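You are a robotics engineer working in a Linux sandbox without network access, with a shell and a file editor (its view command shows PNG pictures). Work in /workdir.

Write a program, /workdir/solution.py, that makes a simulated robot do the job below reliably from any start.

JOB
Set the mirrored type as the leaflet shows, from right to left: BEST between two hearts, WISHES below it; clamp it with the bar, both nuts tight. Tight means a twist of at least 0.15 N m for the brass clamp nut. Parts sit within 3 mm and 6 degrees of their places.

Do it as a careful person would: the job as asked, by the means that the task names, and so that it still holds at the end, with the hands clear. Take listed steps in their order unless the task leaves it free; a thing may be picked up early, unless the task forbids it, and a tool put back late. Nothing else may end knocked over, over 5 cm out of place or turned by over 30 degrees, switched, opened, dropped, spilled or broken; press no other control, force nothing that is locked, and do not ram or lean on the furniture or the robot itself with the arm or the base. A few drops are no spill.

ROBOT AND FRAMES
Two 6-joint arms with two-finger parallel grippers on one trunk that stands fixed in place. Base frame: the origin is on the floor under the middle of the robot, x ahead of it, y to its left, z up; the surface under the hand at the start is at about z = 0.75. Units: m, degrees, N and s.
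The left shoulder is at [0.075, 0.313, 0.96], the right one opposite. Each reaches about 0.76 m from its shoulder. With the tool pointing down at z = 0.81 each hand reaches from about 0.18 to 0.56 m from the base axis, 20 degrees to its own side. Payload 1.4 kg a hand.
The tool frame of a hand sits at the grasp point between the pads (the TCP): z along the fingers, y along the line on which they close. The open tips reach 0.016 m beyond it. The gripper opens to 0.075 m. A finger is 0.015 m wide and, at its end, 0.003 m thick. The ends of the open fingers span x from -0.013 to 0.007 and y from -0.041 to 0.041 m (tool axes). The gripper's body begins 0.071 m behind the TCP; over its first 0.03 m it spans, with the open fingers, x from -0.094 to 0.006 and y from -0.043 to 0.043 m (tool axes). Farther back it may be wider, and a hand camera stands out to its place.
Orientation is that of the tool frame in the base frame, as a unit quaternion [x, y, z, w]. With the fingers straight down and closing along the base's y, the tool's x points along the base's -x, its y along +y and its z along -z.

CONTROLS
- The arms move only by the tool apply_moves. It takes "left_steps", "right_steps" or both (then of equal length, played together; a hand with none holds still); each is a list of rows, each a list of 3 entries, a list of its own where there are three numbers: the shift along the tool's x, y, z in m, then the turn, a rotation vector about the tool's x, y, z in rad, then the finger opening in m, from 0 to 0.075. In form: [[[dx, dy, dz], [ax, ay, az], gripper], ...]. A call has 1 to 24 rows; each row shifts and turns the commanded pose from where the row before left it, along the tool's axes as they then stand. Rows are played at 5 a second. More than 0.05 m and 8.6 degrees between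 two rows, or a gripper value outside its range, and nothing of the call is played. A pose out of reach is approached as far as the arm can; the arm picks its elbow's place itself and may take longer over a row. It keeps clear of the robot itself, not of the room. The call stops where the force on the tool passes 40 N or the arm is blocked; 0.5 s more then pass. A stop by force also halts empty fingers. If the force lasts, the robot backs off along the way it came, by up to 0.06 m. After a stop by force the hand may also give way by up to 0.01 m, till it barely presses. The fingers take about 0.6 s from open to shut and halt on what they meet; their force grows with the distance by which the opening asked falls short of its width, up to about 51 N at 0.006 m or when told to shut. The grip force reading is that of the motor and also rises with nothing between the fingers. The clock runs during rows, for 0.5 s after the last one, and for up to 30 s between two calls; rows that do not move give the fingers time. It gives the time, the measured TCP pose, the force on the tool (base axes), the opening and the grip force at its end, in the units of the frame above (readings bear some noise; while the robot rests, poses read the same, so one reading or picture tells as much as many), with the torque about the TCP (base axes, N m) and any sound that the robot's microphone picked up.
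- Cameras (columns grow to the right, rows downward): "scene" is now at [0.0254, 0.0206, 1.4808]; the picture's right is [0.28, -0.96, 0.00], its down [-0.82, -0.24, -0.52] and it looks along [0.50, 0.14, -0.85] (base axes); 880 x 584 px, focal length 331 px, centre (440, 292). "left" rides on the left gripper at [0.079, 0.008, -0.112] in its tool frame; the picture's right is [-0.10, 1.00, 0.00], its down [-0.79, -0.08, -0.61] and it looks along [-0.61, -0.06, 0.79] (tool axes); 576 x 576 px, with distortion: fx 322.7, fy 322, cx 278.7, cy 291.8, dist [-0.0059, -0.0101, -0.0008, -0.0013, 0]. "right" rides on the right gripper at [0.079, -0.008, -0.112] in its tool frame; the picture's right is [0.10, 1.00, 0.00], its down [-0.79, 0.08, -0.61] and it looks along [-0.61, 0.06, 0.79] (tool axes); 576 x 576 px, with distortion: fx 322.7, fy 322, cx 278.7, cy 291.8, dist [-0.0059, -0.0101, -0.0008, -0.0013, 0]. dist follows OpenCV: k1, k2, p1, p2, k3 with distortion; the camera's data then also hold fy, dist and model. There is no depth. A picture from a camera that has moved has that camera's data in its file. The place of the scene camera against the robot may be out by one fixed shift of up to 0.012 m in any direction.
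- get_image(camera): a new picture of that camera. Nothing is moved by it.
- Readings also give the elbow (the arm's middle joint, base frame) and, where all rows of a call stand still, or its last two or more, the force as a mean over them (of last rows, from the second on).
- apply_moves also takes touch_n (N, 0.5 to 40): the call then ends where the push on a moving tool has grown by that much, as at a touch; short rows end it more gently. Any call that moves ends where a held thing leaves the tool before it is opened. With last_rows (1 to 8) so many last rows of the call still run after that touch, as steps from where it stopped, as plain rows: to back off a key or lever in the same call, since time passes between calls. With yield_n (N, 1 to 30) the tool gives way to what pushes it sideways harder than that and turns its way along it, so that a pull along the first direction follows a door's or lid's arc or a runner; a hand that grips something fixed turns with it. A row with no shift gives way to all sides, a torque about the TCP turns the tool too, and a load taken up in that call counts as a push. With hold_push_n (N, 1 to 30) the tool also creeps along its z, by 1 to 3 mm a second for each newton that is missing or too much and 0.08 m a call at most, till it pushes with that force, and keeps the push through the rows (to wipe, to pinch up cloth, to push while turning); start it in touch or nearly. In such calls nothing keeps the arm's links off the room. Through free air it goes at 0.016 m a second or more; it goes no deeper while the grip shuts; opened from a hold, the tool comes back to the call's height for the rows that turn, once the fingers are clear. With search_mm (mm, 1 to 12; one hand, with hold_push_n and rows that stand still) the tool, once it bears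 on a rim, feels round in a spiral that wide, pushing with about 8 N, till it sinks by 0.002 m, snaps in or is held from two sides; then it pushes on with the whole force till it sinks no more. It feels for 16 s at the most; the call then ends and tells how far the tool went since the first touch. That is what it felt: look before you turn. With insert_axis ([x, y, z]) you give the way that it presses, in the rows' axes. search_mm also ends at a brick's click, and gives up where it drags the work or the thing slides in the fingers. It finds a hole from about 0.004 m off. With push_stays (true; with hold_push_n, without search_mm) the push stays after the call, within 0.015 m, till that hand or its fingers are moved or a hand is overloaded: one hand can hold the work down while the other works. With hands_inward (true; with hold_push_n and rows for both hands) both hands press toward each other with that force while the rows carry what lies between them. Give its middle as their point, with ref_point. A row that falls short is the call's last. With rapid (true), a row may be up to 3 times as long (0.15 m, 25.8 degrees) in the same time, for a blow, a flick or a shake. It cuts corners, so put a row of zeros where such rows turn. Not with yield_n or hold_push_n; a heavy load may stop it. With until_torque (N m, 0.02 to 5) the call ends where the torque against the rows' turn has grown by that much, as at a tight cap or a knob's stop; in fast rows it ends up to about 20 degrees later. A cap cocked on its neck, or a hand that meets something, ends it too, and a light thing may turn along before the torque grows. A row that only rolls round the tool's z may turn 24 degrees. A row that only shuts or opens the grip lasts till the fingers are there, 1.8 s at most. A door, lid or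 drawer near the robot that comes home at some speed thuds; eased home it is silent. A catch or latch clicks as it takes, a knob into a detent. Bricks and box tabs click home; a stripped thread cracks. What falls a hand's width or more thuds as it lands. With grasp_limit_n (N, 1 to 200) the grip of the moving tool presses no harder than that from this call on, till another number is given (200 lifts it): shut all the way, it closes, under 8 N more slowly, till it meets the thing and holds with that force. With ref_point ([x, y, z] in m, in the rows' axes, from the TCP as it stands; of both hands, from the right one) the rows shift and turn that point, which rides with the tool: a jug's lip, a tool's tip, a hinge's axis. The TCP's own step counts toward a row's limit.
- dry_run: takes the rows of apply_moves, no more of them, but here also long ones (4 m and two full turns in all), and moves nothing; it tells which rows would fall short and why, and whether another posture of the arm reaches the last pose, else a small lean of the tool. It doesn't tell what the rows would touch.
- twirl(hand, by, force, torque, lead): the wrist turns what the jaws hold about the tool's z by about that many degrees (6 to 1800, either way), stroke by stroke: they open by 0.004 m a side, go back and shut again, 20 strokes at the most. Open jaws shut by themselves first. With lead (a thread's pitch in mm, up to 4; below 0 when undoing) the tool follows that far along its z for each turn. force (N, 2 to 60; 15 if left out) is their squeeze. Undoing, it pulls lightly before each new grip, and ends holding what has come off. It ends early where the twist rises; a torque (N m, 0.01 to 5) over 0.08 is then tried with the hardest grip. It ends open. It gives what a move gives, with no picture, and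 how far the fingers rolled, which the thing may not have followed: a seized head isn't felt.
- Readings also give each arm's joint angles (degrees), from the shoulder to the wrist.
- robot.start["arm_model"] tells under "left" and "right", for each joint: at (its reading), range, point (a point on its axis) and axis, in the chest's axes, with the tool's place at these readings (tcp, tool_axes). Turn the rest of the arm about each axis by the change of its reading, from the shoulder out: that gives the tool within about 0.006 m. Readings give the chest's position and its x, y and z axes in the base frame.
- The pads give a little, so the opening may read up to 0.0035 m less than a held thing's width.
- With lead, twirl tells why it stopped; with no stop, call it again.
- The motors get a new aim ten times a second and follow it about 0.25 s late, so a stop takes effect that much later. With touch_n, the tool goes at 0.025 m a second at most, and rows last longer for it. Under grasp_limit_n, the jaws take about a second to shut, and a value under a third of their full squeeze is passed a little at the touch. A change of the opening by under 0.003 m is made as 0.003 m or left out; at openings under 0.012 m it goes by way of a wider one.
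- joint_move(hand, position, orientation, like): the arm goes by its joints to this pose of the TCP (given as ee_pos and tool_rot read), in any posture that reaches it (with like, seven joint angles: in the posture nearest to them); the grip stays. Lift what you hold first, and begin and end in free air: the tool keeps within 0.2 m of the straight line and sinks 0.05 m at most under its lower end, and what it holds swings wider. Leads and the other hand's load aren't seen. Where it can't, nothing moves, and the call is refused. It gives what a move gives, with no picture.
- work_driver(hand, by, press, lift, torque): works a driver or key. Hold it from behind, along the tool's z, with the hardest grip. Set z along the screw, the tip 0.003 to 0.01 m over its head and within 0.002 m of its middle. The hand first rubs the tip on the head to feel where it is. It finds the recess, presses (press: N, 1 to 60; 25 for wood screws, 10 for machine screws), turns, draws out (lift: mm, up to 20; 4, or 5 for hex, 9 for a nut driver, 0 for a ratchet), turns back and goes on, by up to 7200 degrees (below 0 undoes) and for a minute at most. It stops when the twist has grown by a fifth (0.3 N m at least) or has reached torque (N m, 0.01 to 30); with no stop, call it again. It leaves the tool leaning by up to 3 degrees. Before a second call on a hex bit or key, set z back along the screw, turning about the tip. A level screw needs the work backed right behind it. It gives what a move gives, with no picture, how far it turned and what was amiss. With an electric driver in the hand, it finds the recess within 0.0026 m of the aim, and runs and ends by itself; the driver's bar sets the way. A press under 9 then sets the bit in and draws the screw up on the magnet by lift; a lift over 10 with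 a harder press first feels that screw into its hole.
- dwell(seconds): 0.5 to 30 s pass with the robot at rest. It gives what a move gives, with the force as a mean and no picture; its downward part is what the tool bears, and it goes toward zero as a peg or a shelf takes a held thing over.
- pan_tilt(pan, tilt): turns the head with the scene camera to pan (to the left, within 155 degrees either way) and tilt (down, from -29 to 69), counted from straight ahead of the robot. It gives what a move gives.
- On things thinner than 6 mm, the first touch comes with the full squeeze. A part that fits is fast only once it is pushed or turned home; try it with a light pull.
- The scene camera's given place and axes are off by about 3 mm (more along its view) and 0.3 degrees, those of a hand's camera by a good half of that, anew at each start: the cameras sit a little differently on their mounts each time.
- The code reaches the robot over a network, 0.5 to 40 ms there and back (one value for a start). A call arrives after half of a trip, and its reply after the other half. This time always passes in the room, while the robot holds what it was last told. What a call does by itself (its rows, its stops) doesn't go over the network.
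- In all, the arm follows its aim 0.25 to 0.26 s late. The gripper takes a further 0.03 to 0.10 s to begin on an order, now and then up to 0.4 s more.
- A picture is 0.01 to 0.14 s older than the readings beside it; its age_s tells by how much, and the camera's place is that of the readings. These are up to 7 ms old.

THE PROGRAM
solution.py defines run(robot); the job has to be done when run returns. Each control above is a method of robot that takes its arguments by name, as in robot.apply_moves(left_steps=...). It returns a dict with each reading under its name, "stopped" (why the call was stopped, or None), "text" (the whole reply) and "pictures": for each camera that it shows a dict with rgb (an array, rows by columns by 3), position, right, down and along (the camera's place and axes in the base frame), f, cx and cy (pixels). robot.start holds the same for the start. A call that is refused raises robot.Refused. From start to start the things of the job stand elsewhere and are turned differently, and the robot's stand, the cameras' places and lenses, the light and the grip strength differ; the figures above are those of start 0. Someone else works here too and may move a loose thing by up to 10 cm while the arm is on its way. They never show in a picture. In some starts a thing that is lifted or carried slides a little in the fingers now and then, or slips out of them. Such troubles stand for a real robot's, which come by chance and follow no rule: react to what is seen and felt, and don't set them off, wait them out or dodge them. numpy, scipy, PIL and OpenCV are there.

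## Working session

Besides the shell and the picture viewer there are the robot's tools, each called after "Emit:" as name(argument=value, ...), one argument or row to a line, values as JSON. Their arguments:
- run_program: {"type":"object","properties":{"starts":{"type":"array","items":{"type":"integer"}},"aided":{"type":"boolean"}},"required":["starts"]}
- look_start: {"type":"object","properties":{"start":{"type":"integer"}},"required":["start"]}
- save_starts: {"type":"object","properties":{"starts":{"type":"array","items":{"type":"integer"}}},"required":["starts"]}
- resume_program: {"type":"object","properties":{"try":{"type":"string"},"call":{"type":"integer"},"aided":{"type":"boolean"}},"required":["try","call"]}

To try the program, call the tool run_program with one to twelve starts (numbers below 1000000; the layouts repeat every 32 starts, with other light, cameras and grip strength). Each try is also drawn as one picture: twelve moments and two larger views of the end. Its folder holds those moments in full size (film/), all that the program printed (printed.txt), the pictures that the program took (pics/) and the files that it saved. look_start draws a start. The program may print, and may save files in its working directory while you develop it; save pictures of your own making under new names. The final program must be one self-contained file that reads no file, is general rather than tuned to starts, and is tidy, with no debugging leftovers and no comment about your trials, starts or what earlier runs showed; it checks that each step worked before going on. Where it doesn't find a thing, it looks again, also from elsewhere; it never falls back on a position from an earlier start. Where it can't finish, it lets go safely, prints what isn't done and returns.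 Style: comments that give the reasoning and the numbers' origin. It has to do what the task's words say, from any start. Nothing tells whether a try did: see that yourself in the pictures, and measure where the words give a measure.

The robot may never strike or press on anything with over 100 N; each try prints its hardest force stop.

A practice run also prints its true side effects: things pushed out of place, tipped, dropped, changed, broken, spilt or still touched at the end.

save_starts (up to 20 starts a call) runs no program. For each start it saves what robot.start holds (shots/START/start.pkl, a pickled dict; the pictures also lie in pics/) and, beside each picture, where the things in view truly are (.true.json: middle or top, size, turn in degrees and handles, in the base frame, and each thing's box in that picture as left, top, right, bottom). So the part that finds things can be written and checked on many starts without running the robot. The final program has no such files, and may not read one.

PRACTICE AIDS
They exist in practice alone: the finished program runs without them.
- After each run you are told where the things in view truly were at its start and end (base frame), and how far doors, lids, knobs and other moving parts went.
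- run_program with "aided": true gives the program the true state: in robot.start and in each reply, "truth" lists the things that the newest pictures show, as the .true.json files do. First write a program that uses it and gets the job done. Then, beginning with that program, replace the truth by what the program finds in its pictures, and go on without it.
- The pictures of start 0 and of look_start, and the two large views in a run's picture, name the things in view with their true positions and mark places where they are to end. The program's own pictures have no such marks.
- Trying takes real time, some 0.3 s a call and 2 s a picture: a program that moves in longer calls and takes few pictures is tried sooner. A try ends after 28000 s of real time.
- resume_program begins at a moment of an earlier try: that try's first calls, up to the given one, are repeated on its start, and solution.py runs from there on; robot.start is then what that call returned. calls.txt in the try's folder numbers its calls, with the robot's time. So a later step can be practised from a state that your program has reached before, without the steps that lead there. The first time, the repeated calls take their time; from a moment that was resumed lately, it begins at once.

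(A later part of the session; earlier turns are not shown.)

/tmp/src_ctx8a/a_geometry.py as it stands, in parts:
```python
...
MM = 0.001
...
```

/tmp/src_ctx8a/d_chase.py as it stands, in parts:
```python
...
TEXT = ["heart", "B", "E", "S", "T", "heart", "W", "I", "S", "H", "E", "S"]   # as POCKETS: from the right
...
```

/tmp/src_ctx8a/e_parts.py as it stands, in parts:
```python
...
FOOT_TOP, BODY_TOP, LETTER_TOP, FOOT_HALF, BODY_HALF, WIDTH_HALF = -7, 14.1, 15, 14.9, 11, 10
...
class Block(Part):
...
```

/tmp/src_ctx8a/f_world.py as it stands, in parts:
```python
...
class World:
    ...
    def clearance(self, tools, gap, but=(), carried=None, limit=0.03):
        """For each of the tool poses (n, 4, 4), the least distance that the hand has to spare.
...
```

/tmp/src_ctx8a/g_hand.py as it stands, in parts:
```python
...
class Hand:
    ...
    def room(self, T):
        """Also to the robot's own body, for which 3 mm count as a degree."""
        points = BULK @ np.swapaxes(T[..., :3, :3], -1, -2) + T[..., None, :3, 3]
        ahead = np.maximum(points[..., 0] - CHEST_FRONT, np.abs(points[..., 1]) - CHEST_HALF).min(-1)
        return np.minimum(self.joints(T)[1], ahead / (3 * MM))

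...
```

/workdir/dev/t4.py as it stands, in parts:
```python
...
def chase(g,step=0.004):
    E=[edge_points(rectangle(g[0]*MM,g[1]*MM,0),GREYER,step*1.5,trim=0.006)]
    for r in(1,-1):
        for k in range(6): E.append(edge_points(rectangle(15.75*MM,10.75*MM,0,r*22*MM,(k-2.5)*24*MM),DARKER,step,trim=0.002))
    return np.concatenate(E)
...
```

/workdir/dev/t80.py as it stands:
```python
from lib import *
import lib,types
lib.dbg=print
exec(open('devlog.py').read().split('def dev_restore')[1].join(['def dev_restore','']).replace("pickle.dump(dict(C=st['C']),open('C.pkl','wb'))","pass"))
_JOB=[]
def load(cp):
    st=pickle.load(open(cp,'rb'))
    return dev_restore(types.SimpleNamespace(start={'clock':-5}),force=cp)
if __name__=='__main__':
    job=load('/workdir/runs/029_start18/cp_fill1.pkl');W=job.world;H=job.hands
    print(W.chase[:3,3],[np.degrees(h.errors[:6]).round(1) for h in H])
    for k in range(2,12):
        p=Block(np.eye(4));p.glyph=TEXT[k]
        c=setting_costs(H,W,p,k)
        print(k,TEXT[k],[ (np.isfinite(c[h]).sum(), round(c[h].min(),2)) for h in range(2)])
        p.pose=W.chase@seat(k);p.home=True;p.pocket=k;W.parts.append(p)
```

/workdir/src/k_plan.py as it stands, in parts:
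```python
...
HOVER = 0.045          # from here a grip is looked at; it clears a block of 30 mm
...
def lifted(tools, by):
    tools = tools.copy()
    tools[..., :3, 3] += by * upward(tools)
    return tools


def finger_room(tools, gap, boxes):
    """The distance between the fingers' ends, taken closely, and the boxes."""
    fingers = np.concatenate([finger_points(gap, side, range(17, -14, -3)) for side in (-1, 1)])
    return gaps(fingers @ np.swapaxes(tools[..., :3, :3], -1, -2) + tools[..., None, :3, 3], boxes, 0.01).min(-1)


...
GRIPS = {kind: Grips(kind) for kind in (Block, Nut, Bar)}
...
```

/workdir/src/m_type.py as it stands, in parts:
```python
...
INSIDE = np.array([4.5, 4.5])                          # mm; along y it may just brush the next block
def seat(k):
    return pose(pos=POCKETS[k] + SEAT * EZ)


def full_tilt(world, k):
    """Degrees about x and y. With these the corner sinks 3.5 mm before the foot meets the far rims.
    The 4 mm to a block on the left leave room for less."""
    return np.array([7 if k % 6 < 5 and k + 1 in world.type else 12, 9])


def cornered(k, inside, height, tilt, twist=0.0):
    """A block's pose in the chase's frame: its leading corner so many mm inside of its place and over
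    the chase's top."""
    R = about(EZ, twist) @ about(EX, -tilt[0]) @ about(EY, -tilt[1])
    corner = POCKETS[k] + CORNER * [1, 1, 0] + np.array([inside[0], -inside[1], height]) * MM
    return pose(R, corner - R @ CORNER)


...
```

```bash
cd /workdir/dev && grep -n "class Block" -A48 ../src/e_parts.py; cat > t81.py <<'EOF'
from t80 import *
job=load('/workdir/runs/029_start18/cp_fill1.pkl');W=job.world;H=job.hands
g=GRIPS[Block];across=g.widths==Block.jaws[0].width*MM
print(g.tools.shape,across)
for k in range(2,12):
    p=Block(np.eye(4));p.glyph=TEXT[k]
    T=W.chase@seat(k);tl=W.chase@cornered(k,INSIDE,-5,full_tilt(W,k))
    print('pocket',k,T[:3,3])
    for j in np.flatnonzero(across):
      for t in range(36):
        v=g.usual
        tool=T@g.tools[j,t,v]
        if tool[2,2]>-.45: continue
        rooms=[(h.room(tool),h.room(lifted(tool,HOVER)),h.room(tl@g.tools[j,t,v]),h.room(lifted(tl@g.tools[j,t,v],HOVER))) for h in H]
        if max(min(r[0],r[2]) for r in rooms)<-15: continue
        print('  j',j,'t',t,'z',tool[:3,2],'x',tool[:3,0],'rooms',np.array(rooms).round().astype(int).tolist(),'fin',np.isfinite(g.costs[j,t]).sum(),'spare %.1f'%(finger_room(T@g.tools[j,t],(2*BODY_HALF-6)*MM,W.type_boxes).max()/MM),'clear %.1f'%(W.clearance(T@g.tools[j,t],.028,[]).max()/MM))
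    p.pose=W.chase@seat(k);p.home=True;p.pocket=k;W.parts.append(p)
EOF
python3 t81.py | head -120
```

```text
90:class Block(Part):
91-    shape = [box((-FOOT_HALF, -WIDTH_HALF, -15), (FOOT_HALF, WIDTH_HALF, FOOT_TOP)),
92-             box((-BODY_HALF, -WIDTH_HALF, -15), (BODY_HALF, WIDTH_HALF, BODY_TOP))]
93-    hull = corners(shape)
94-    fine, coarse, warmth = block_outline(2 * MM), block_outline(4.5 * MM), 0.25
95-    # Upright, on its T-shaped side, on its front (leaning on foot and top edge), on its letter.
96-    stances = [(np.eye(3), 180), (about(EX, 90), 360), (about(EY, 100.4), 360), (about(EX, 180), 180)]
97-    # It tips over at 35 degrees about x and at 46 about y.
98-    jaws = [Jaw(EX, 3.6 * EZ, 22, 20, 6, 0), Jaw(EY, 0 * EZ, 20, 30, 3, 0), Jaw(EZ, 0 * EZ, 30, 0, 3, 0.5),
99-            Jaw(EX, -11 * EZ, 29.8, 20, 3, 0.4)]
100-    depths, asides = (7, 3, 0), (0, 3, -3, 6, -6)
101-
102-    def own_edges(self, eye):
103-        own = super().own_edges(eye)
104-        if self.glyph is None or unit(eye - EZ * LETTER_TOP * MM)[2] < 0.3:
105-            return own
106-        # The letter is raised and dark all over: on the camera's side its outline is that of its base.
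107-        letter = LETTER_EDGES[self.glyph].copy()
108-        letter[(np.cross(letter[:, 3:6], EZ) * (eye - letter[:, :3])).sum(1) > 0, 2] = BODY_TOP * MM
109-        # The face's own rim is so close to the letter that the two would be mistaken from afar.
110-        return np.concatenate([own[(own[:, 2] < (BODY_TOP - 0.1) * MM) | (np.linalg.norm(eye) < 0.165)], letter])
111-
112-
113-class Nut(Part):
114-    """A knurled disc, 24 by 10 mm less its bevels, with its axis along z. Four boxes stand in for it."""
115-    shape = [(pose(about(EZ, turn)), np.array([11.1, 4.6, 5]) * MM) for turn in (0, 45, 90, 135)]
116-    hull = np.concatenate([ring(12, z, 24)[:, :3] for z in (-5, 5)])
117-    fine = np.concatenate([ring(11.1, z, 36) for z in (-4.6, 4.6)] + [ring(3.1, z, 12, DARKER) for z in (-5, 5)])
118-    coarse, warmth = fine[::2], 0.8
119-    stances = [(np.eye(3), 0), (about(EX, 90), 180)]
120-    jaws, depths = [Jaw(about(EZ, turn) @ EX, 0 * EZ, 24, 40, 3, 0) for turn in range(0, 180, 15)], (3, 1, -1)
121-
122-    @classmethod
123-    def visible(cls, edges, eye):
124-        way = unit(eye - edges[:, :3])
125-        from_side = (way[..., :2] * unit(edges[:, :2])).sum(-1) > 0
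126-        return (way[..., 2] * np.sign(edges[:, 2]) > 0.15) | (from_side & (edges[:, 6] == ANY))
127-
128-
129-BAR_GRIP = 92      # from the bar's middle; the fingers have room only beyond the rows' ends, at 70
130-OTHER_END = pose(about(EZ, 180), [0, -2 * BAR_GRIP * MM, 0])
131-
132-
133-def bar_outline():
134-    """Only the rounded ends tell where the bar lies lengthwise, so their points lie closer. The holes
135-    are left out, as their two rims are mistaken for each other."""
136-    end = np.array([(9.45, 116.7), (8.6, 118.8), (6.45, 119.7), (-6.45, 119.7), (-8.6, 118.8), (-9.45, 116.7)])
137-    edges = []
138-    for sign, z in itertools.product((1, -1), (-3.8, 3.8)):
(8, 36, 15, 4, 4) [ True False False False  True False False False]
pocket 2 [ 0.58 -0.08  0.78]
  j 0 t 1 z [-0.    0.17 -0.98] x [-0.    0.98  0.17] rooms [[-158, -164, -98, -101], [-5, -12, 6, 6]] fin 13 spare 0.6 clear 0.9
  j 0 t 2 z [-0.    0.34 -0.94] x [-0.    0.94  0.34] rooms [[-185, -189, -128, -130], [7, 1, 9, 9]] fin 12 spare -1.5 clear 0.6
  j 0 t 3 z [-0.    0.5  -0.87] x [-0.    0.87  0.5 ] rooms [[-211, -213, -159, -159], [12, 12, 12, 12]] fin 12 spare -4.6 clear -0.1
  j 0 t 4 z [-0.    0.64 -0.77] x [-0.    0.77  0.64] rooms [[-235, -236, -189, -188], [14, 14, 14, 14]] fin 11 spare -5.2 clear -0.3
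  j 0 t 5 z [-0.    0.77 -0.64] x [-0.    0.64  0.77] rooms [[-259, -258, -219, -216], [14, 14, 16, 16]] fin 9 spare -5.2 clear -14.0
  j 0 t 6 z [-0.    0.87 -0.5 ] x [-0.    0.5   0.87] rooms [[-280, -277, -247, -242], [13, 13, 17, 17]] fin 8 spare -5.2 clear -25.1
  j 0 t 30 z [ 0.   -0.87 -0.5 ] x [-0.    0.5  -0.87] rooms [[12, 9, 30, 31], [-150, -151, -161, -155]] fin 8 spare 10.0 clear -1.4
  j 0 t 31 z [ 0.   -0.77 -0.64] x [-0.    0.64 -0.77] rooms [[-8, -13, 39, 39], [-125, -129, -133, -130]] fin 9 spare 10.0 clear 6.7
  j 4 t 4 z [ 0.   -0.64 -0.77] x [ 0.   -0.77  0.64] rooms [[-2, -4, -6, -6], [-140, -141, -147, -141]] fin 11 spare 10.0 clear 0.9
  j 4 t 5 z [ 0.   -0.77 -0.64] x [ 0.   -0.64  0.77] rooms [[-4, -4, -11, -12], [-161, -160, -173, -165]] fin 9 spare 10.0 clear -14.0
  j 4 t 30 z [-0.    0.87 -0.5 ] x [ 0.   -0.5  -0.87] rooms [[-244, -245, -196, -195], [29, 29, 43, 43]] fin 8 spare -2.6 clear 0.6
  j 4 t 31 z [-0.    0.77 -0.64] x [ 0.   -0.64 -0.77] rooms [[-217, -220, -163, -164], [23, 17, 38, 37]] fin 9 spare -0.3 clear 1.5
  j 4 t 32 z [-0.    0.64 -0.77] x [ 0.   -0.77 -0.64] rooms [[-189, -194, -131, -133], [11, 4, 27, 24]] fin 8 spare 2.0 clear 3.4
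  j 4 t 33 z [-0.    0.5  -0.87] x [ 0.   -0.87 -0.5 ] rooms [[-161, -167, -100, -102], [-3, -11, 12, 9]] fin 10 spare 4.5 clear 5.1
pocket 3 [ 0.58 -0.06  0.78]
  j 0 t 1 z [-0.    0.17 -0.98] x [-0.    0.98  0.17] rooms [[-142, -148, -83, -85], [-12, -19, 1, -1]] fin 13 spare 0.6 clear 0.9
  j 0 t 2 z [-0.    0.34 -0.94] x [-0.    0.94  0.34] rooms [[-168, -173, -112, -114], [2, -4, 7, 7]] fin 12 spare -1.6 clear 0.6
  j 0 t 3 z [-0.    0.5  -0.87] x [-0.    0.87  0.5 ] rooms [[-193, -196, -142, -142], [10, 8, 9, 9]] fin 12 spare -4.7 clear -0.1
  j 0 t 4 z [-0.    0.64 -0.77] x [-0.    0.77  0.64] rooms [[-218, -219, -172, -171], [10, 10, 11, 11]] fin 11 spare -5.3 clear -1.3
  j 0 t 5 z [-0.    0.77 -0.64] x [-0.    0.64  0.77] rooms [[-241, -240, -201, -198], [10, 10, 13, 13]] fin 9 spare -5.3 clear -14.0
  j 0 t 6 z [-0.    0.87 -0.5 ] x [-0.    0.5   0.87] rooms [[-262, -259, -229, -224], [8, 8, 13, 13]] fin 8 spare -5.4 clear -25.4
  j 0 t 30 z [ 0.   -0.87 -0.5 ] x [-0.    0.5  -0.87] rooms [[19, 16, 28, 29], [-165, -167, -177, -171]] fin 8 spare 10.0 clear -3.8
  j 0 t 31 z [ 0.   -0.77 -0.64] x [-0.    0.64 -0.77] rooms [[0, -5, 37, 37], [-140, -144, -149, -146]] fin 9 spare 10.0 clear 5.6
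  j 4 t 3 z [ 0.   -0.5  -0.87] x [ 0.   -0.87  0.5 ] rooms [[-9, -13, -1, -1], [-133, -136, -138, -134]] fin 12 spare 10.0 clear 4.3
  j 4 t 4 z [ 0.   -0.64 -0.77] x [ 0.   -0.77  0.64] rooms [[1, 1, -3, -4], [-155, -157, -164, -158]] fin 11 spare 10.0 clear 0.0
  j 4 t 5 z [ 0.   -0.77 -0.64] x [ 0.   -0.64  0.77] rooms [[-1, -1, -8, -9], [-177, -176, -190, -181]] fin 9 spare 10.0 clear -14.0
  j 4 t 30 z [-0.    0.87 -0.5 ] x [ 0.   -0.5  -0.87] rooms [[-226, -228, -178, -178], [30, 29, 43, 44]] fin 8 spare -2.6 clear 0.3
  j 4 t 31 z [-0.    0.77 -0.64] x [ 0.   -0.64 -0.77] rooms [[-200, -203, -147, -147], [20, 15, 33, 32]] fin 9 spare -0.4 clear 1.5
  j 4 t 32 z [-0.    0.64 -0.77] x [ 0.   -0.77 -0.64] rooms [[-173, -177, -115, -117], [7, -1, 19, 17]] fin 8 spare 1.9 clear 3.4
  j 4 t 33 z [-0.    0.5  -0.87] x [ 0.   -0.87 -0.5 ] rooms [[-145, -151, -85, -87], [-9, -17, 2, 0]] fin 10 spare 4.4 clear 5.1
pocket 4 [ 0.58 -0.03  0.78]
  j 0 t 2 z [-0.    0.34 -0.94] x [-0.    0.94  0.34] rooms [[-152, -157, -97, -98], [-4, -10, 4, 4]] fin 12 spare -1.7 clear 0.6
  j 0 t 3 z [-0.    0.5  -0.87] x [-0.    0.87  0.5 ] rooms [[-177, -180, -125, -126], [7, 4, 7, 7]] fin 12 spare -4.8 clear -0.1
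  j 0 t 4 z [-0.    0.64 -0.77] x [-0.    0.77  0.64] rooms [[-201, -202, -155, -154], [7, 7, 9, 8]] fin 11 spare -5.5 clear -2.1
  j 0 t 5 z [-0.    0.77 -0.64] x [-0.    0.64  0.77] rooms [[-224, -223, -183, -181], [6, 6, 10, 9]] fin 9 spare -5.5 clear -14.0
  j 0 t 6 z [-0.    0.87 -0.5 ] x [-0.    0.5   0.87] rooms [[-245, -241, -211, -206], [3, 3, 10, 10]] fin 8 spare -5.5 clear -25.4
  j 0 t 30 z [ 0.   -0.87 -0.5 ] x [-0.    0.5  -0.87] rooms [[25, 21, 26, 27], [-181, -182, -194, -187]] fin 8 spare 10.0 clear -9.0
  j 0 t 31 z [ 0.   -0.77 -0.64] x [-0.    0.64 -0.77] rooms [[7, 2, 35, 36], [-155, -159, -166, -162]] fin 9 spare 10.0 clear 2.5
  j 0 t 32 z [ 0.   -0.64 -0.77] x [-0.    0.77 -0.64] rooms [[-12, -19, 43, 45], [-130, -135, -136, -135]] fin 8 spare 10.0 clear 6.7
  j 4 t 3 z [ 0.   -0.5  -0.87] x [ 0.   -0.87  0.5 ] rooms [[-2, -6, 2, 1], [-148, -152, -154, -151]] fin 12 spare 10.0 clear 6.4
  j 4 t 4 z [ 0.   -0.64 -0.77] x [ 0.   -0.77  0.64] rooms [[4, 4, 0, -1], [-171, -173, -181, -175]] fin 11 spare 10.0 clear 1.5
  j 4 t 5 z [ 0.   -0.77 -0.64] x [ 0.   -0.64  0.77] rooms [[2, 2, -5, -5], [-193, -193, -207, -198]] fin 9 spare 10.0 clear -8.0
  j 4 t 6 z [ 0.   -0.87 -0.5 ] x [ 0.   -0.5   0.87] rooms [[-2, -2, -14, -15], [-215, -211, -230, -219]] fin 8 spare 10.0 clear -21.0
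  j 4 t 30 z [-0.    0.87 -0.5 ] x [ 0.   -0.5  -0.87] rooms [[-209, -211, -162, -161], [31, 27, 38, 39]] fin 8 spare -2.6 clear -7.0
  j 4 t 31 z [-0.    0.77 -0.64] x [ 0.   -0.64 -0.77] rooms [[-183, -187, -130, -131], [16, 11, 26, 25]] fin 9 spare -0.5 clear 0.4
  j 4 t 32 z [-0.    0.64 -0.77] x [ 0.   -0.77 -0.64] rooms [[-157, -162, -99, -101], [1, -7, 10, 8]] fin 8 spare 1.8 clear 3.4
pocket 5 [ 0.58 -0.01  0.78]
  j 0 t 2 z [-0.    0.34 -0.94] x [-0.    0.94  0.34] rooms [[-137, -141, -82, -83], [-11, -17, -2, -3]] fin 12 spare -1.7 clear 0.6
  j 0 t 3 z [-0.    0.5  -0.87] x [-0.    0.87  0.5 ] rooms [[-161, -164, -110, -110], [3, -2, 4, 4]] fin 12 spare -4.9 clear -0.1
  j 0 t 4 z [-0.    0.64 -0.77] x [-0.    0.77  0.64] rooms [[-184, -185, -138, -137], [4, 4, 6, 6]] fin 11 spare -5.6 clear -2.1
  j 0 t 5 z [-0.    0.77 -0.64] x [-0.    0.64  0.77] rooms [[-207, -205, -166, -163], [3, 3, 7, 7]] fin 9 spare -5.6 clear -14.0
  j 0 t 6 z [-0.    0.87 -0.5 ] x [-0.    0.5   0.87] rooms [[-228, -224, -194, -189], [-1, -1, 6, 6]] fin 8 spare -5.6 clear -25.4
  j 0 t 30 z [ 0.   -0.87 -0.5 ] x [-0.    0.5  -0.87] rooms [[29, 26, 25, 25], [-197, -198, -210, -204]] fin 8 spare 10.0 clear 5.6
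  j 0 t 31 z [ 0.   -0.77 -0.64] x [-0.    0.64 -0.77] rooms [[13, 8, 34, 34], [-171, -175, -183, -179]] fin 9 spare 10.0 clear 7.9
  j 0 t 32 z [ 0.   -0.64 -0.77] x [-0.    0.77 -0.64] rooms [[-4, -11, 44, 44], [-145, -150, -153, -151]] fin 8 spare 10.0 clear 6.7
  j 4 t 2 z [ 0.   -0.34 -0.94] x [ 0.   -0.94  0.34] rooms [[-9, -15, 5, 4], [-140, -145, -144, -143]] fin 12 spare 10.0 clear 5.1
  j 4 t 3 z [ 0.   -0.5  -0.87] x [ 0.   -0.87  0.5 ] rooms [[5, 0, 5, 4], [-164, -167, -172, -168]] fin 12 spare 10.0 clear 2.0
  j 4 t 4 z [ 0.   -0.64 -0.77] x [ 0.   -0.77  0.64] rooms [[7, 7, 3, 3], [-188, -189, -198, -192]] fin 11 spare 10.0 clear -6.2
  j 4 t 5 z [ 0.   -0.77 -0.64] x [ 0.   -0.64  0.77] rooms [[5, 6, -1, -1], [-210, -209, -224, -216]] fin 9 spare 10.0 clear -6.2
  j 4 t 6 z [ 0.   -0.87 -0.5 ] x [ 0.   -0.5   0.87] rooms [[2, 2, -10, -11], [-231, -228, -247, -236]] fin 8 spare 10.0 clear -21.0
  j 4 t 30 z [-0.    0.87 -0.5 ] x [ 0.   -0.5  -0.87] rooms [[-193, -194, -145, -144], [28, 24, 32, 33]] fin 8 spare -2.6 clear -6.4
  j 4 t 31 z [-0.    0.77 -0.64] x [ 0.   -0.64 -0.77] rooms [[-167, -171, -114, -115], [11, 6, 18, 17]] fin 9 spare -0.6 clear 1.3
  j 4 t 32 z [-0.    0.64 -0.77] x [ 0.   -0.77 -0.64] rooms [[-141, -146, -84, -86], [-6, -13, 1, -1]] fin 8 spare 1.7 clear 3.4
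pocket 6 [ 0.54 -0.13  0.78]
  j 0 t 0 z [ 0.  0. -1.] x [-0.  1.  0.] rooms [[-130, -137, -67, -70], [9, 9, 5, 5]] fin 15 spare 10.0 clear 11.0
  j 0 t 1 z [-0.    0.17 -0.98] x [-0.    0.98  0.17] rooms [[-160, -166, -99, -102], [12, 12, 10, 9]] fin 13 spare 10.0 clear 11.4
  j 0 t 2 z [-0.    0.34 -0.94] x [-0.    0.94  0.34] rooms [[-189, -194, -132, -134], [15, 15, 13, 13]] fin 12 spare 10.0 clear 9.9
  j 0 t 3 z [-0.    0.5  -0.87] x [-0.    0.87  0.5 ] rooms [[-217, -220, -165, -166], [18, 18, 16, 16]] fin 12 spare 10.0 clear 3.1
  j 0 t 4 z [-0.    0.64 -0.77] x [-0.    0.77  0.64] rooms [[-244, -245, -197, -197], [20, 20, 19, 19]] fin 11 spare 10.0 clear 0.3
  j 0 t 5 z [-0.    0.77 -0.64] x [-0.    0.64  0.77] rooms [[-268, -267, -228, -226], [22, 22, 22, 22]] fin 9 spare 10.0 clear -4.3
  j 0 t 6 z [-0.    0.87 -0.5 ] x [-0.    0.5   0.87] rooms [[-290, -286, -257, -253], [24, 24, 24, 24]] fin 8 spare 10.0 clear -21.0
  j 0 t 30 z [ 0.   -0.87 -0.5 ] x [-0.    0.5  -0.87] rooms [[34, 32, 36, 37], [-85, -87, -97, -90]] fin 8 spare 10.0 clear -6.4
  j 0 t 31 z [ 0.   -0.77 -0.64] x [-0.    0.64 -0.77] rooms [[11, 6, 44, 44], [-61, -66, -68, -65]] fin 9 spare 10.0 clear 4.7
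  j 0 t 32 z [ 0.   -0.64 -0.77] x [-0.    0.77 -0.64] rooms [[-14, -21, 43, 45], [-38, -44, -40, -39]] fin 8 spare 10.0 clear 10.3
  j 0 t 34 z [ 0.   -0.34 -0.94] x [-0.    0.94 -0.34] rooms [[-71, -78, -6, -9], [1, -10, -6, -6]] fin 11 spare 10.0 clear 10.6
  j 0 t 35 z [ 0.   -0.17 -0.98] x [-0.    0.98 -0.17] rooms [[-100, -108, -36, -38], [5, 5, 0, 0]] fin 12 spare 10.0 clear 10.8
  j 4 t 0 z [ 0.  0. -1.] x [ 0. -1.  0.] rooms [[-72, -80, -11, -11], [5, -4, 15, 13]] fin 15 spare 10.0 clear 11.0
  j 4 t 1 z [ 0.   -0.17 -0.98] x [ 0.   -0.98  0.17] rooms [[-45, -52, -10, -10], [-14, -21, -7, -7]] fin 13 spare 10.0 clear 11.4
  j 4 t 3 z [ 0.   -0.5  -0.87] x [ 0.   -0.87  0.5 ] rooms [[-8, -8, -11, -11], [-54, -58, -56, -52]] fin 12 spare 10.0 clear -1.2
  j 4 t 4 z [ 0.   -0.64 -0.77] x [ 0.   -0.77  0.64] rooms [[-9, -9, -13, -14], [-75, -77, -82, -76]] fin 11 spare 10.0 clear -9.6
  j 4 t 30 z [-0.    0.87 -0.5 ] x [ 0.   -0.5  -0.87] rooms [[-251, -252, -203, -203], [28, 28, 40, 40]] fin 8 spare 10.0 clear 0.6
  j 4 t 31 z [-0.    0.77 -0.64] x [ 0.   -0.64 -0.77] rooms [[-223, -226, -170, -171], [38, 38, 42, 42]] fin 9 spare 10.0 clear 7.9
  j 4 t 32 z [-0.    0.64 -0.77] x [ 0.   -0.77 -0.64] rooms [[-193, -198, -135, -137], [43, 35, 45, 45]] fin 8 spare 10.0 clear 10.3
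  j 4 t 33 z [-0.    0.5  -0.87] x [ 0.   -0.87 -0.5 ] rooms [[-163, -169, -101, -104], [38, 30, 46, 40]] fin 10 spare 10.0 clear 10.5
  j 4 t 34 z [-0.    0.34 -0.94] x [ 0.   -0.94 -0.34] rooms [[-132, -139, -68, -71], [32, 23, 40, 33]] fin 11 spare 10.0 clear 10.6
  j 4 t 35 z [-0.    0.17 -0.98] x [ 0.   -0.98 -0.17] rooms [[-101, -109, -37, -40], [22, 13, 32, 25]] fin 12 spare 10.0 clear 10.8
pocket 7 [ 0.54 -0.1   0.78]
  j 0 t 0 z [ 0.  0. -1.] x [-0.  1.  0.] rooms [[-114, -121, -51, -54], [7, 7, 3, 2]] fin 15 spare 2.9 clear 2.5
  j 0 t 1 z [-0.    0.17 -0.98] x [-0.    0.98  0.17] rooms [[-143, -149, -82, -85], [10, 10, 7, 7]] fin 13 spare 0.9 clear 0.9
  j 0 t 2 z [-0.    0.34 -0.94] x [-0.    0.94  0.34] rooms [[-171, -176, -114, -116], [12, 12, 10, 10]] fin 12 spare -1.8 clear 0.6
  j 0 t 3 z [-0.    0.5  -0.87] x [-0.    0.87  0.5 ] rooms [[-199, -202, -147, -148], [14, 15, 13, 13]] fin 12 spare -4.9 clear 0.4
  j 0 t 4 z [-0.    0.64 -0.77] x [-0.    0.77  0.64] rooms [[-225, -226, -178, -178], [16, 16, 16, 16]] fin 11 spare -5.1 clear 0.4
  j 0 t 5 z [-0.    0.77 -0.64] x [-0.    0.64  0.77] rooms [[-249, -248, -209, -207], [17, 18, 18, 18]] fin 9 spare -5.1 clear -6.6
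  j 0 t 6 z [-0.    0.87 -0.5 ] x [-0.    0.5   0.87] rooms [[-271, -267, -238, -233], [18, 18, 20, 20]] fin 8 spare -5.1 clear -21.0
  j 0 t 30 z [ 0.   -0.87 -0.5 ] x [-0.    0.5  -0.87] rooms [[38, 38, 34, 34], [-100, -102, -113, -106]] fin 8 spare 10.0 clear -7.0
  j 0 t 31 z [ 0.   -0.77 -0.64] x [-0.    0.64 -0.77] rooms [[22, 17, 42, 42], [-76, -80, -84, -81]] fin 9 spare 10.0 clear 1.5
  j 0 t 32 z [ 0.   -0.64 -0.77] x [-0.    0.77 -0.64] rooms [[-2, -9, 50, 51], [-51, -58, -55, -54]] fin 8 spare 10.0 clear 6.7
  j 0 t 34 z [ 0.   -0.34 -0.94] x [-0.    0.94 -0.34] rooms [[-56, -64, 8, 5], [-7, -16, -8, -11]] fin 11 spare 8.3 clear 6.5
  j 0 t 35 z [ 0.   -0.17 -0.98] x [-0.    0.98 -0.17] rooms [[-85, -92, -21, -23], [3, 0, -2, -3]] fin 12 spare 5.5 clear 5.1
  j 4 t 0 z [ 0.  0. -1.] x [ 0. -1.  0.] rooms [[-58, -65, -9, -10], [-6, -14, 2, 0]] fin 15 spare 10.0 clear 11.0
  j 4 t 2 z [ 0.   -0.34 -0.94] x [ 0.   -0.94  0.34] rooms [[-8, -14, -7, -8], [-47, -53, -47, -45]] fin 12 spare 10.0 clear 8.2
  j 4 t 3 z [ 0.   -0.5  -0.87] x [ 0.   -0.87  0.5 ] rooms [[-6, -6, -8, -9], [-69, -72, -72, -69]] fin 12 spare 10.0 clear -1.2
  j 4 t 4 z [ 0.   -0.64 -0.77] x [ 0.   -0.77  0.64] rooms [[-7, -7, -11, -11], [-90, -92, -99, -93]] fin 11 spare 10.0 clear -7.6
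  j 4 t 30 z [-0.    0.87 -0.5 ] x [ 0.   -0.5  -0.87] rooms [[-232, -233, -185, -184], [29, 29, 42, 42]] fin 8 spare -2.3 clear 0.2
  j 4 t 31 z [-0.    0.77 -0.64] x [ 0.   -0.64 -0.77] rooms [[-205, -208, -151, -152], [39, 39, 46, 46]] fin 9 spare -0.6 clear 1.5
  j 4 t 32 z [-0.    0.64 -0.77] x [ 0.   -0.77 -0.64] rooms [[-175, -180, -117, -120], [45, 37, 48, 45]] fin 8 spare 1.8 clear 3.4
  j 4 t 33 z [-0.    0.5  -0.87] x [ 0.   -0.87 -0.5 ] rooms [[-145, -152, -84, -87], [38, 30, 45, 39]] fin 10 spare 4.6 clear 5.1
  j 4 t 34 z [-0.    0.34 -0.94] x [ 0.   -0.94 -0.34] rooms [[-115, -122, -52, -55], [30, 21, 37, 31]] fin 11 spare 7.3 clear 7.3
  j 4 t 35 z [-0.    0.17 -0.98] x [ 0.   -0.98 -0.17] rooms [[-86, -93, -22, -25], [13, 4, 24, 21]] fin 12 spare 9.8 clear 9.2
pocket 8 [ 0.54 -0.08  0.78]
  j 0 t 0 z [ 0.  0. -1.] x [-0.  1.  0.] rooms [[-98, -105, -35, -38], [4, 4, 0, 0]] fin 15 spare 2.9 clear 2.5
  j 0 t 1 z [-0.    0.17 -0.98] x [-0.    0.98  0.17] rooms [[-126, -132, -66, -69], [7, 7, 4, 4]] fin 13 spare 0.9 clear 0.9
  j 0 t 2 z [-0.    0.34 -0.94] x [-0.    0.94  0.34] rooms [[-154, -158, -97, -99], [9, 9, 8, 7]] fin 12 spare -1.8 clear 0.6
  j 0 t 3 z [-0.    0.5  -0.87] x [-0.    0.87  0.5 ] rooms [[-181, -184, -129, -130], [11, 11, 10, 10]] fin 12 spare -5.0 clear -0.1
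  j 0 t 4 z [-0.    0.64 -0.77] x [-0.    0.77  0.64] rooms [[-206, -207, -160, -159], [13, 13, 13, 13]] fin 11 spare -5.2 clear -0.3
  j 0 t 5 z [-0.    0.77 -0.64] x [-0.    0.64  0.77] rooms [[-230, -229, -190, -188], [13, 13, 15, 15]] fin 9 spare -5.2 clear -14.0
  j 0 t 6 z [-0.    0.87 -0.5 ] x [-0.    0.5   0.87] rooms [[-252, -248, -219, -214], [12, 12, 16, 16]] fin 8 spare -5.2 clear -25.1
  j 0 t 30 z [ 0.   -0.87 -0.5 ] x [-0.    0.5  -0.87] rooms [[37, 37, 32, 32], [-116, -118, -129, -122]] fin 8 spare 10.0 clear -1.1Traceback (most recent call last):
  File "/workdir/dev/t81.py", line 16, in <module>
    print('  j',j,'t',t,'z',tool[:3,2],'x',tool[:3,0],'rooms',np.array(rooms).round().astype(int).tolist(),'fin',np.isfinite(g.costs[j,t]).sum(),'spare %.1f'%(finger_room(T@g.tools[j,t],(2*BODY_HALF-6)*MM,W.type_boxes).max()/MM),'clear %.1f'%(W.clearance(T@g.tools[j,t],.028,[]).max()/MM))
    ~~~~~^^^^^^^^^^^^^^^^^^^^^^^^^^^^^^^^^^^^^^^^^^^^^^^^^^^^^^^^^^^^^^^^^^^^^^^^^^^^^^^^^^^^^^^^^^^^^^^^^^^^^^^^^^^^^^^^^^^^^^^^^^^^^^^^^^^^^^^^^^^^^^^^^^^^^^^^^^^^^^^^^^^^^^^^^^^^^^^^^^^^^^^^^^^^^^^^^^^^^^^^^^^^^^^^^^^^^^^^^^^^^^^^^^^^^^^^^^^^^^^^^^^^^^^^^^^^^^^^^^^^^^^^^^^^^^^^^^^^^^^^
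BrokenPipeError: [Errno 32] Broken pipe
```

```bash
cd /workdir && sed -n 1,89p src/e_parts.py | grep -n "Jaw\|tips\|asides\|depths\|BODY_\|FOOT_" ; sed -n 138,175p src/e_parts.py; cat src/n_bar.py src/o_nuts.py
```

```text
5:FOOT_TOP, BODY_TOP, LETTER_TOP, FOOT_HALF, BODY_HALF, WIDTH_HALF = -7, 14.1, 15, 14.9, 11, 10
40:    profile = [(FOOT_HALF, -15), (FOOT_HALF, FOOT_TOP), (BODY_HALF, FOOT_TOP), (BODY_HALF, BODY_TOP)]
50:Jaw = collections.namedtuple("Jaw", "closing middle width lean aside cost")
59:    jaws, depths: where it is gripped, and how far the fingertips pass a jaw's middle, the best first;
60:    asides, tips: how far they lie beside it, and by how much the closing line may be tipped."""
63:    asides, tips = (0, 3, -3), (0,)
    for sign, z in itertools.product((1, -1), (-3.8, 3.8)):
        rim = np.column_stack([sign * np.vstack([end, -end[0]]) - [0, BAR_GRIP], np.full(7, z)]) * MM
        edges += [edge_points(rim[:6], ANY, 1 * MM, False), edge_points(rim[5:], ANY, 4 * MM, False)]
    return np.concatenate(edges)


class Bar(Part):
    """240 by 19 by 8 mm, less its bevels. Its frame lies where it is gripped, y toward the nearer end."""
    shape = [box((-9.45, -119.7 - BAR_GRIP, -3.8), (9.45, 119.7 - BAR_GRIP, 3.8))]
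    hull = np.array([(x, y - BAR_GRIP, z) for x in (-10, 10) for y in range(-120, 121, 10) for z in (-4, 4)]) * MM
    fine = coarse = bar_outline()
    stances = [(np.eye(3), 360)]
    # It may lie so far ahead that only a hand that leans forward reaches it.
    jaws, depths, asides, tips = [Jaw(EX, 0 * EZ, 19.2, 0, 0, 0)], (4, 2), (0,), (0, 4, -4, 8, -8, 12, -12, 16, -16, 20, -20)
# ---------------------------------------------------------------- the bar
# It is held near one end. That end's hole goes over its stud first, whose tapered tip finds it from
# 1.7 mm off. As the bar is then levelled, the rows of type lead the other hole to its stud.

STUD_HEIGHT = (STUD_TOP_Z - CHASE_Z) / MM
NEAR_HOLE = np.array([0, STUD_Y / MM - BAR_GRIP, -4]) * MM
BAR_SEAT = 2                                           # mm; its underside lies on the blocks' feet


def spot_bar(view, world):
    """Where the head's camera may show the bar, a dark red strip: the pixels of its two ends."""
    outline = rectangle(11 * MM, 120 * MM, 0)
    edges = np.concatenate([edge_points(outline, kind, 10 * MM) for kind in (DARKER, REDDER)])
    guesses = [world.chase @ pose(about(EZ, yaw), [x, y, 0]) for x in (-0.14, -0.02, 0.1) for y in np.arange(-0.24, 0.25, 0.12)
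               for yaw in range(0, 180, 3)]
    T = search_picture(view, guesses, 26, lambda eye: edges)[0]
    return view.project(apply(T, [[0, 0.12, 0], [0, -0.12, 0]]))


def bar_between(a, b):
    along = unit(a - b)
    across = unit(np.cross(along, EZ))
    return pose(np.stack([across, along, np.cross(across, along)], 1), (a + b) / 2 + along * BAR_GRIP * MM)


def fit_bar(views, world, starts):
    """The bar that fits these close views best, with its support as its merit."""
    views = [view.without([one for part in world.parts for one in part.boxes if one[0][2, 3] > starts[0][2, 3]]) for view in views]
    for view in views:
        trace(view)
    bars = [Bar(T) for T in starts]
    for bar in bars:
        bar.pose = fit_pose(views, bar.edges, bar.pose, loose(8, 4), (10, 7, 5, 3, 2))[0]
    bar = max(bars, key=lambda bar: support(bar, views))
    bar.pose = slid(views, bar.pose, 40)
    bar.merit = refine(bar, views)
    # If it lies level, its height is known better from what it lies on: the rests, the board or the desk.
    ends = apply(bar.pose, [[0, 0, 0], OTHER_END[:3, 3]])
    for z in (CHASE_Z, BOARD_Z + 4 * MM, DESK_Z + 4 * MM):
        if np.abs(ends[:, 2] - z).max() < 4 * MM:
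            bar.pose = bar_between(*(ends * [1, 1, 0] + z * EZ))
            bar.merit = refine(bar, views, loose((3, 3, 0.1), (0.05, 0.05, 2)))
    return bar


def over_studs(side, height, tilt=0.0, aside=(0, 0), twist=0.0):
    """The bar's pose in the chase's frame: the nearer hole so many mm over the chase's top and beside
    the stud on this side, and the far end raised by tilt degrees."""
    R = about(EZ, twist + 90 * (1 - side)) @ about(EX, -tilt)
    return pose(R, np.array([aside[0], side * STUD_Y / MM + aside[1], height]) * MM - R @ NEAR_HOLE)


def laying_costs(hands, world, bar):
    """Of each grip for laying the bar. Fingers that come tipped don't always turn it square, and its
    hole then binds on the stud, so it had better be put down nearer and taken again."""
    seats = [world.chase @ over_studs(side, BAR_SEAT + 1) for side in (1, -1)]
    costs = np.min([grip_costs(hands, world, bar, T, 6 * MM) for T in seats], 0)
    costs += 1.5 * obliqueness(hands[0], seats[0] @ GRIPS[Bar].tools) ** 2
    return np.repeat(costs[..., ::len(Bar.tips)], len(Bar.tips), -1) + 0.3 * np.abs(np.tile(Bar.tips, len(Bar.depths)))


def next_aim(missed, spread):
    """Where to come down next, in mm beside a stud, after missing it at these places: the likeliest
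    spot, if the aim is only good to that spread along x and y."""
    places = square(7, 0.5)

    def finds(at):
        return np.exp(-((places - at) ** 2).sum(-1) / 1.7 ** 2)

    chance = np.exp(-0.5 * ((places / spread) ** 2).sum(1)) * np.prod([1 - 0.85 * finds(at) for at in missed], 0)
    return places[np.argmax(finds(places[:, None]) @ chance)]


def lay_bar(hand, world):
    bar = hand.part
    side = min((1, -1), key=lambda s: strain(hand, (world.chase @ over_studs(s, BAR_SEAT) @ hand.grip)[None])[0])

    def tool(*where):
        return world.seen @ over_studs(side, *where) @ hand.grip

    def pressing(push, *where):
        return hand.bearing(tool(*where), apply(world.seen @ over_studs(side, *where), NEAR_HOLE), -push * EZ)

    def hole():
        return apply(inv(world.seen) @ hand.pose @ inv(hand.grip), NEAR_HOLE) / MM - [0, side * STUD_Y / MM, 0]

    def note_(tag):
        rel = inv(world.seen) @ hand.pose @ inv(hand.grip)
        dbg('   ' + tag, (apply(rel, NEAR_HOLE) - [0, side * STUD_Y, 0]) * 1000, (apply(rel @ OTHER_END, NEAR_HOLE) + [0, side * STUD_Y, 0]) * 1000, np.degrees(rotvec(over_studs(side, 0)[:3, :3].T @ rel[:3, :3])), hand.opening, truth(hand, 'bar'))

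    hand.travel(tool(STUD_HEIGHT + 22, 8), world)
    missed = []
    for _ in range(12):
        aside = next_aim(missed, (1.6, 1.8))
        for height in (15, 9):
            hand.steer(tool(STUD_HEIGHT + height, 8, aside))
        view = hand.look()
        dbg('   held', check_held(hand, view, world))
        see_chase(view, world, hand)
        hand.steer(tool(STUD_HEIGHT + 3, 8, aside))
        note_('hover')
        hand.play([pressing(push, height, 8, aside) for push, height in ((0, 22), (0, 20), (0.5, 18), (1, 17), (2, 16), (2, 16))])
        note_('land')
        missed.append(hole()[:2])
        if hole()[2] < STUD_HEIGHT - 1.5:
            hand.play([pressing(2, height, tilt) for height, tilt in ((14, 7), (12, 6), (10, 5), (8, 4), (6, 3), (4, 2), (2, 1), (2, 0), (2, 0))])
            note_('level')
            hand.play([pressing(4, 2, tilt, (0, 0), twist) for tilt, twist in ((-1, 1.5), (-1, -1.5), (-1, 0), (0, 0), (0, 0))])
            note_('press')
            if hole()[2] < STUD_HEIGHT / 2 + 2:      # what is left, it falls once it is let go
                break
        hand.go(hand.biased(tool(STUD_HEIGHT + 22, 8)), shift=0.01)
    else:
        raise Failure("the bar didn't go over its stud")
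    bar.pose, bar.home = world.chase @ over_studs(side, BAR_SEAT), True
    world.parts.append(bar)
    let_go(hand, hand.width, 6 * MM)
# ---------------------------------------------------------------- the nuts
# A hand that points straight down hardly reaches the studs, so it may lean, and it turns the nut in
# strokes round the stud's axis rather than round its own. Heights are those of a nut's middle.

NUT_START = STUD_HEIGHT + 5      # mm; it lies on the stud's tip
NUT_CAUGHT = 20.8                # the tip has centred it, and it lies on the thread's first turn
NUT_SEAT = BAR_SEAT + 8 + 5      # it lies on the bar
PITCH = 1.0                      # mm a turn
NUT_WIDTH = 24 * MM
TIGHT = 0.28                     # N m as read; 0.15 are asked for, and friction adds 0.05 to 0.1
JAW_STEP = 15                    # degrees between a nut's jaws
FLIP = pose(about(EX, 180))


def on_stud(side, height, yaw=0.0, aside=(0, 0)):
    """A nut's pose in the chase's frame; aside is in mm and turns with it."""
    return pose(about(EZ, yaw), [0, side * STUD_Y, height * MM]) @ pose(pos=np.array([*aside, 0]) * MM)


def strokes(costs):
    """From costs by hand and heading, those of clockwise strokes by length (1 to 10 steps), hand and first heading."""
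    worst = np.maximum.accumulate([np.roll(costs, step, 1) for step in range(11)])[1:]
    return worst + (3.0 / np.arange(1, 11)).reshape(-1, *[1] * costs.ndim)


def arc(start, end):
    """The turns of a stroke's rows, the first being that of its beginning."""
    return np.linspace(start, end, int(abs(end - start) / 7.6) + 2)


def starting_costs(hands, world, nut, side):
    """Of each grip for putting the nut on the stud and giving it a first stroke, either face up."""
    options = []
    for flip in (np.eye(4), FLIP):
        T = world.chase @ on_stud(side, NUT_CAUGHT) @ flip
        costs = grip_costs(hands, world, nut, T) + 1.5 * obliqueness(hands[0], T @ GRIPS[Nut].tools) ** 2
        options.append(strokes(costs).min((0, 2), keepdims=True)[0] + 0 * GRIPS[Nut].widths[:, None, None])
    return np.min(options, 0)


def start_nut(hand, world, side):
    """Puts the nut over the stud and gives it a first stroke."""
    nut = hand.part
    if hand.grip[2, 2] > 0:
        hand.grip = FLIP @ hand.grip
    hand.grip = pose(about(EZ, -heading(hand.grip[:3, 0]))) @ hand.grip      # the nut's x now points to the camera
    tools = np.array([world.chase @ on_stud(side, NUT_CAUGHT, yaw) @ hand.grip for yaw in range(0, 360, JAW_STEP)])
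    costs = strokes((strain(hand, tools) + crowding(world, tools, hand.width + SLACK, nut))[None])[:, 0]
    if not np.isfinite(costs.min()):
        raise Failure("there is no room to put the nut on")
    steps, first = np.unravel_index(costs.argmin(), costs.shape)
    first, length = first * JAW_STEP, (steps + 1) * JAW_STEP
    dbg('   first stroke', first, length, costs.min())

    def tool(height, turn, aside=(0, 0)):
        return world.seen @ on_stud(side, height, first - turn, aside) @ hand.grip

    def pressing(push, *where):
        return hand.bearing(tool(*where), apply(world.seen, [0, side * STUD_Y, STUD_HEIGHT * MM]), -push * EZ)

    def place():
        return (inv(world.seen @ on_stud(side, 0, first)) @ hand.pose @ inv(hand.grip))[:3, 3] / MM

    def note_(tag):
        rel = inv(world.seen) @ hand.pose @ inv(hand.grip)
        dbg('   ' + tag, (rel[:3, 3] - [0, side * STUD_Y, 0]) * 1000, rel[:3, 2], '%.1f' % heading(rel[:3, 0]), hand.opening, hand.reply[hand.name + '_ft_torque'], truth(hand, 'nut'), hand.reply.get('sound'))

    hand.travel(tool(NUT_START + 25, 0), world)
    missed, slant = [], obliqueness(hand, tool(NUT_START, 0))
    allowance = np.array([-3.0 * slant, 0])      # a held nut shows some 3 mm farther off than it is
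    for _ in range(10):
        aside = allowance + next_aim(missed, (1.2 + 1.5 * slant, 1.2))
        for height in (16, 9):
            hand.steer(tool(NUT_START + height, 0, aside))
        view = hand.look()
        dbg('   held', check_held(hand, view, world))
        see_chase(view, world, hand)
        hand.steer(tool(NUT_START + 3, 0, aside))
        note_('hover')
        hand.play([pressing(push, NUT_START + height, 0, aside) for height, push in ((1, 0), (-1, 0), (-2, 1), (-3, 2), (-3, 2.5))])
        note_('land')
        early = place()[2] < (NUT_START + NUT_CAUGHT) / 2
        missed.append(place()[:2] - allowance)
        dbg('   aim', aside, missed[-1])
        try:
            hand.play([pressing(2.5, NUT_START - 3, turn, aside) for turn in arc(0, length)[1:]])
            note_('forth')
            # A nut that has taken the thread doesn't follow a light pull. The joints' friction eats 5 mm of it.
            before = hand.pose
            hand.go(hand.biased(shifted(before, 13 * MM * EZ)), shift=0.005)
        except Failure:
            let_go(hand, hand.width)      # it may be on its thread by now, and must not be pulled at
            raise
        note_('pull')
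        if hand.pose[2, 3] < before[2, 3] + 3.5 * MM:
            break
        hand.play(hand.line(hand.aim, hand.biased(tool(NUT_START + 20, length)), 0.01)
                  + [hand.joints(hand.biased(tool(NUT_START + 25, turn)))[0] for turn in arc(length, 0)[1:]])
    else:
        raise Failure("the nut didn't go onto its stud")
    nut.side, nut.height, nut.home = side, NUT_CAUGHT - PITCH * length / (360 if early else 720), True
    nut.pose = world.chase @ on_stud(side, nut.height)
    world.parts.append(nut)
    let_go(hand, hand.width)


def see_nut(views, world, side):
    """The nut that these views show on the stud, if any. It is home if it sits square on the thread."""
    for view in views:
        trace(view)
    nuts = [Nut(world.seen @ on_stud(side, height)) for height in (NUT_SEAT, NUT_SEAT + 3, NUT_CAUGHT, NUT_START)]
    for nut in nuts:
        nut.screens = world.type_boxes
        nut.merit = refine(nut, views, loose(2, 3)) * (warmth(nut, views) > Nut.warmth)
    nut = max(nuts, key=lambda nut: nut.merit)
    # The height shows up to 1.5 mm too great, which would have the nut run into its seat unawares.
    nut.side, nut.height = side, (inv(world.seen) @ nut.pose)[2, 3] / MM - 1.5
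    nut.home = nut.height < NUT_CAUGHT + 1.5 and nut.pose[2, 2] > np.cos(np.radians(10))
    dbg('   see nut', ['%.2f' % n.merit for n in nuts], '%.1f' % nut.height, nut.pose[2, :3], nut.home)
    return nut if nut.merit > 0.5 else None


def choose_strokes(hands, world, nut):
    """The hand, its grip at a stroke's beginning, and the stroke's length in degrees."""
    costs = strokes(grip_costs(hands, world, nut, world.chase @ on_stud(nut.side, NUT_CAUGHT)))
    if not np.isfinite(costs.min()):
        raise Failure("there is no room to turn the nut")
    steps, h, j, k, v = np.unravel_index(costs.argmin(), costs.shape)
    return hands[h], GRIPS[Nut].tools[j, k, v], (steps + 1) * JAW_STEP


def turn_nut(hand, world, nut, grip, length, down_to):
    """Turns the nut till it is tight or, by the count of its turns, down to that height. Returns
    the twist that it has withstood three times."""
    gap, twists = NUT_WIDTH + SLACK + 2 * MM, [0.0] * 3

    def tool(turn, lift=0.0):      # the fingertips stay 2.5 mm over the bar, however high the nut still is
        return world.seen @ on_stud(nut.side, NUT_SEAT + 0.5 + lift, -turn) @ grip

    def at(turn, lift=0.0):
        return hand.joints(hand.biased(tool(turn, lift)))[0]

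    def note_(tag):
        rel = inv(world.seen) @ hand.pose @ inv(grip)
        dbg('   ' + tag, '%.1f' % -heading(rel[:3, 0]), rel[:3, 3] * 1000 - [0, nut.side * 108, 0], 'dq6 %.2f' % np.degrees(hand.q - inverse(hand.name, hand.command)[0])[5], 'M', hand.reply[hand.name + '_ft_torque'][2], hand.reply[hand.name + '_gripper_force'], hand.opening, [t for t in truth(hand, 'clamp') if abs(t[0][1] - 108 * nut.side) < 9 or abs(t[0][1]) < 9] if tag[0] != 's' else '', hand.reply.get('sound'))

    hand.travel(tool(0, 36), world, gap)
    hand.steer(tool(0, 22))
    see_chase(hand.look(), world, hand)
    for lift in (12, 2):
        hand.steer(tool(0, lift))
    for stroke in itertools.count():
        end, turn, loaded = min(length, (nut.height - down_to) / PITCH * 360), 0.0, 0
        # The seat is soft: the twist builds up over half a turn. There it is read every few degrees, and the
        # grip is taken anew before the fingers, which slip at 0.3 to 0.5 N m, have rolled off the rim.
        free = nut.height - PITCH * end / 360 > NUT_SEAT + 0.3
        path = [at(0, 1), at(0), at(0), 0.0]
        while turn < end and loaded < 4 and sorted(twists)[-3] < TIGHT:
            turns = arc(turn, end if free else min(end, turn + (12 if max(twists[-3:]) > 0.17 else 30)))
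            hand.play(path + [at(ahead) for ahead in turns[1:]])
            if not -4 * MM < hand.opening - NUT_WIDTH < 1.5 * MM:
                empty = hand.opening < NUT_WIDTH / 2
                let_go(hand, NUT_WIDTH)
                raise Lost(nut) if empty else Failure("the fingers didn't close on the nut")
            path, turn = [], turns[-1]
            twists.append(hand.reply[hand.name + "_ft_torque"][2])
            loaded += twists[-1] > 0.17
            note_('stroke %d %.2f' % (stroke, nut.height - PITCH * turn / 360))
        nut.height -= PITCH * turn / 360
        if sorted(twists)[-3] >= TIGHT or nut.height < down_to + 0.05 or stroke > 30:
            break
        # The joints' friction eats 5 mm of the way up, and as much of the way down.
        hand.steer(tool(0, 2), gap, by_way_of=[tool(back, 9) for back in arc(turn, 0)])
        if stroke % 5 == 4:
            see_chase(hand.look(), world, hand)
    hand.play([gap] + hand.line(hand.aim, lifted(hand.aim, HOVER), 0.015))
    note_('end')
    return sorted(twists)[-3]
```

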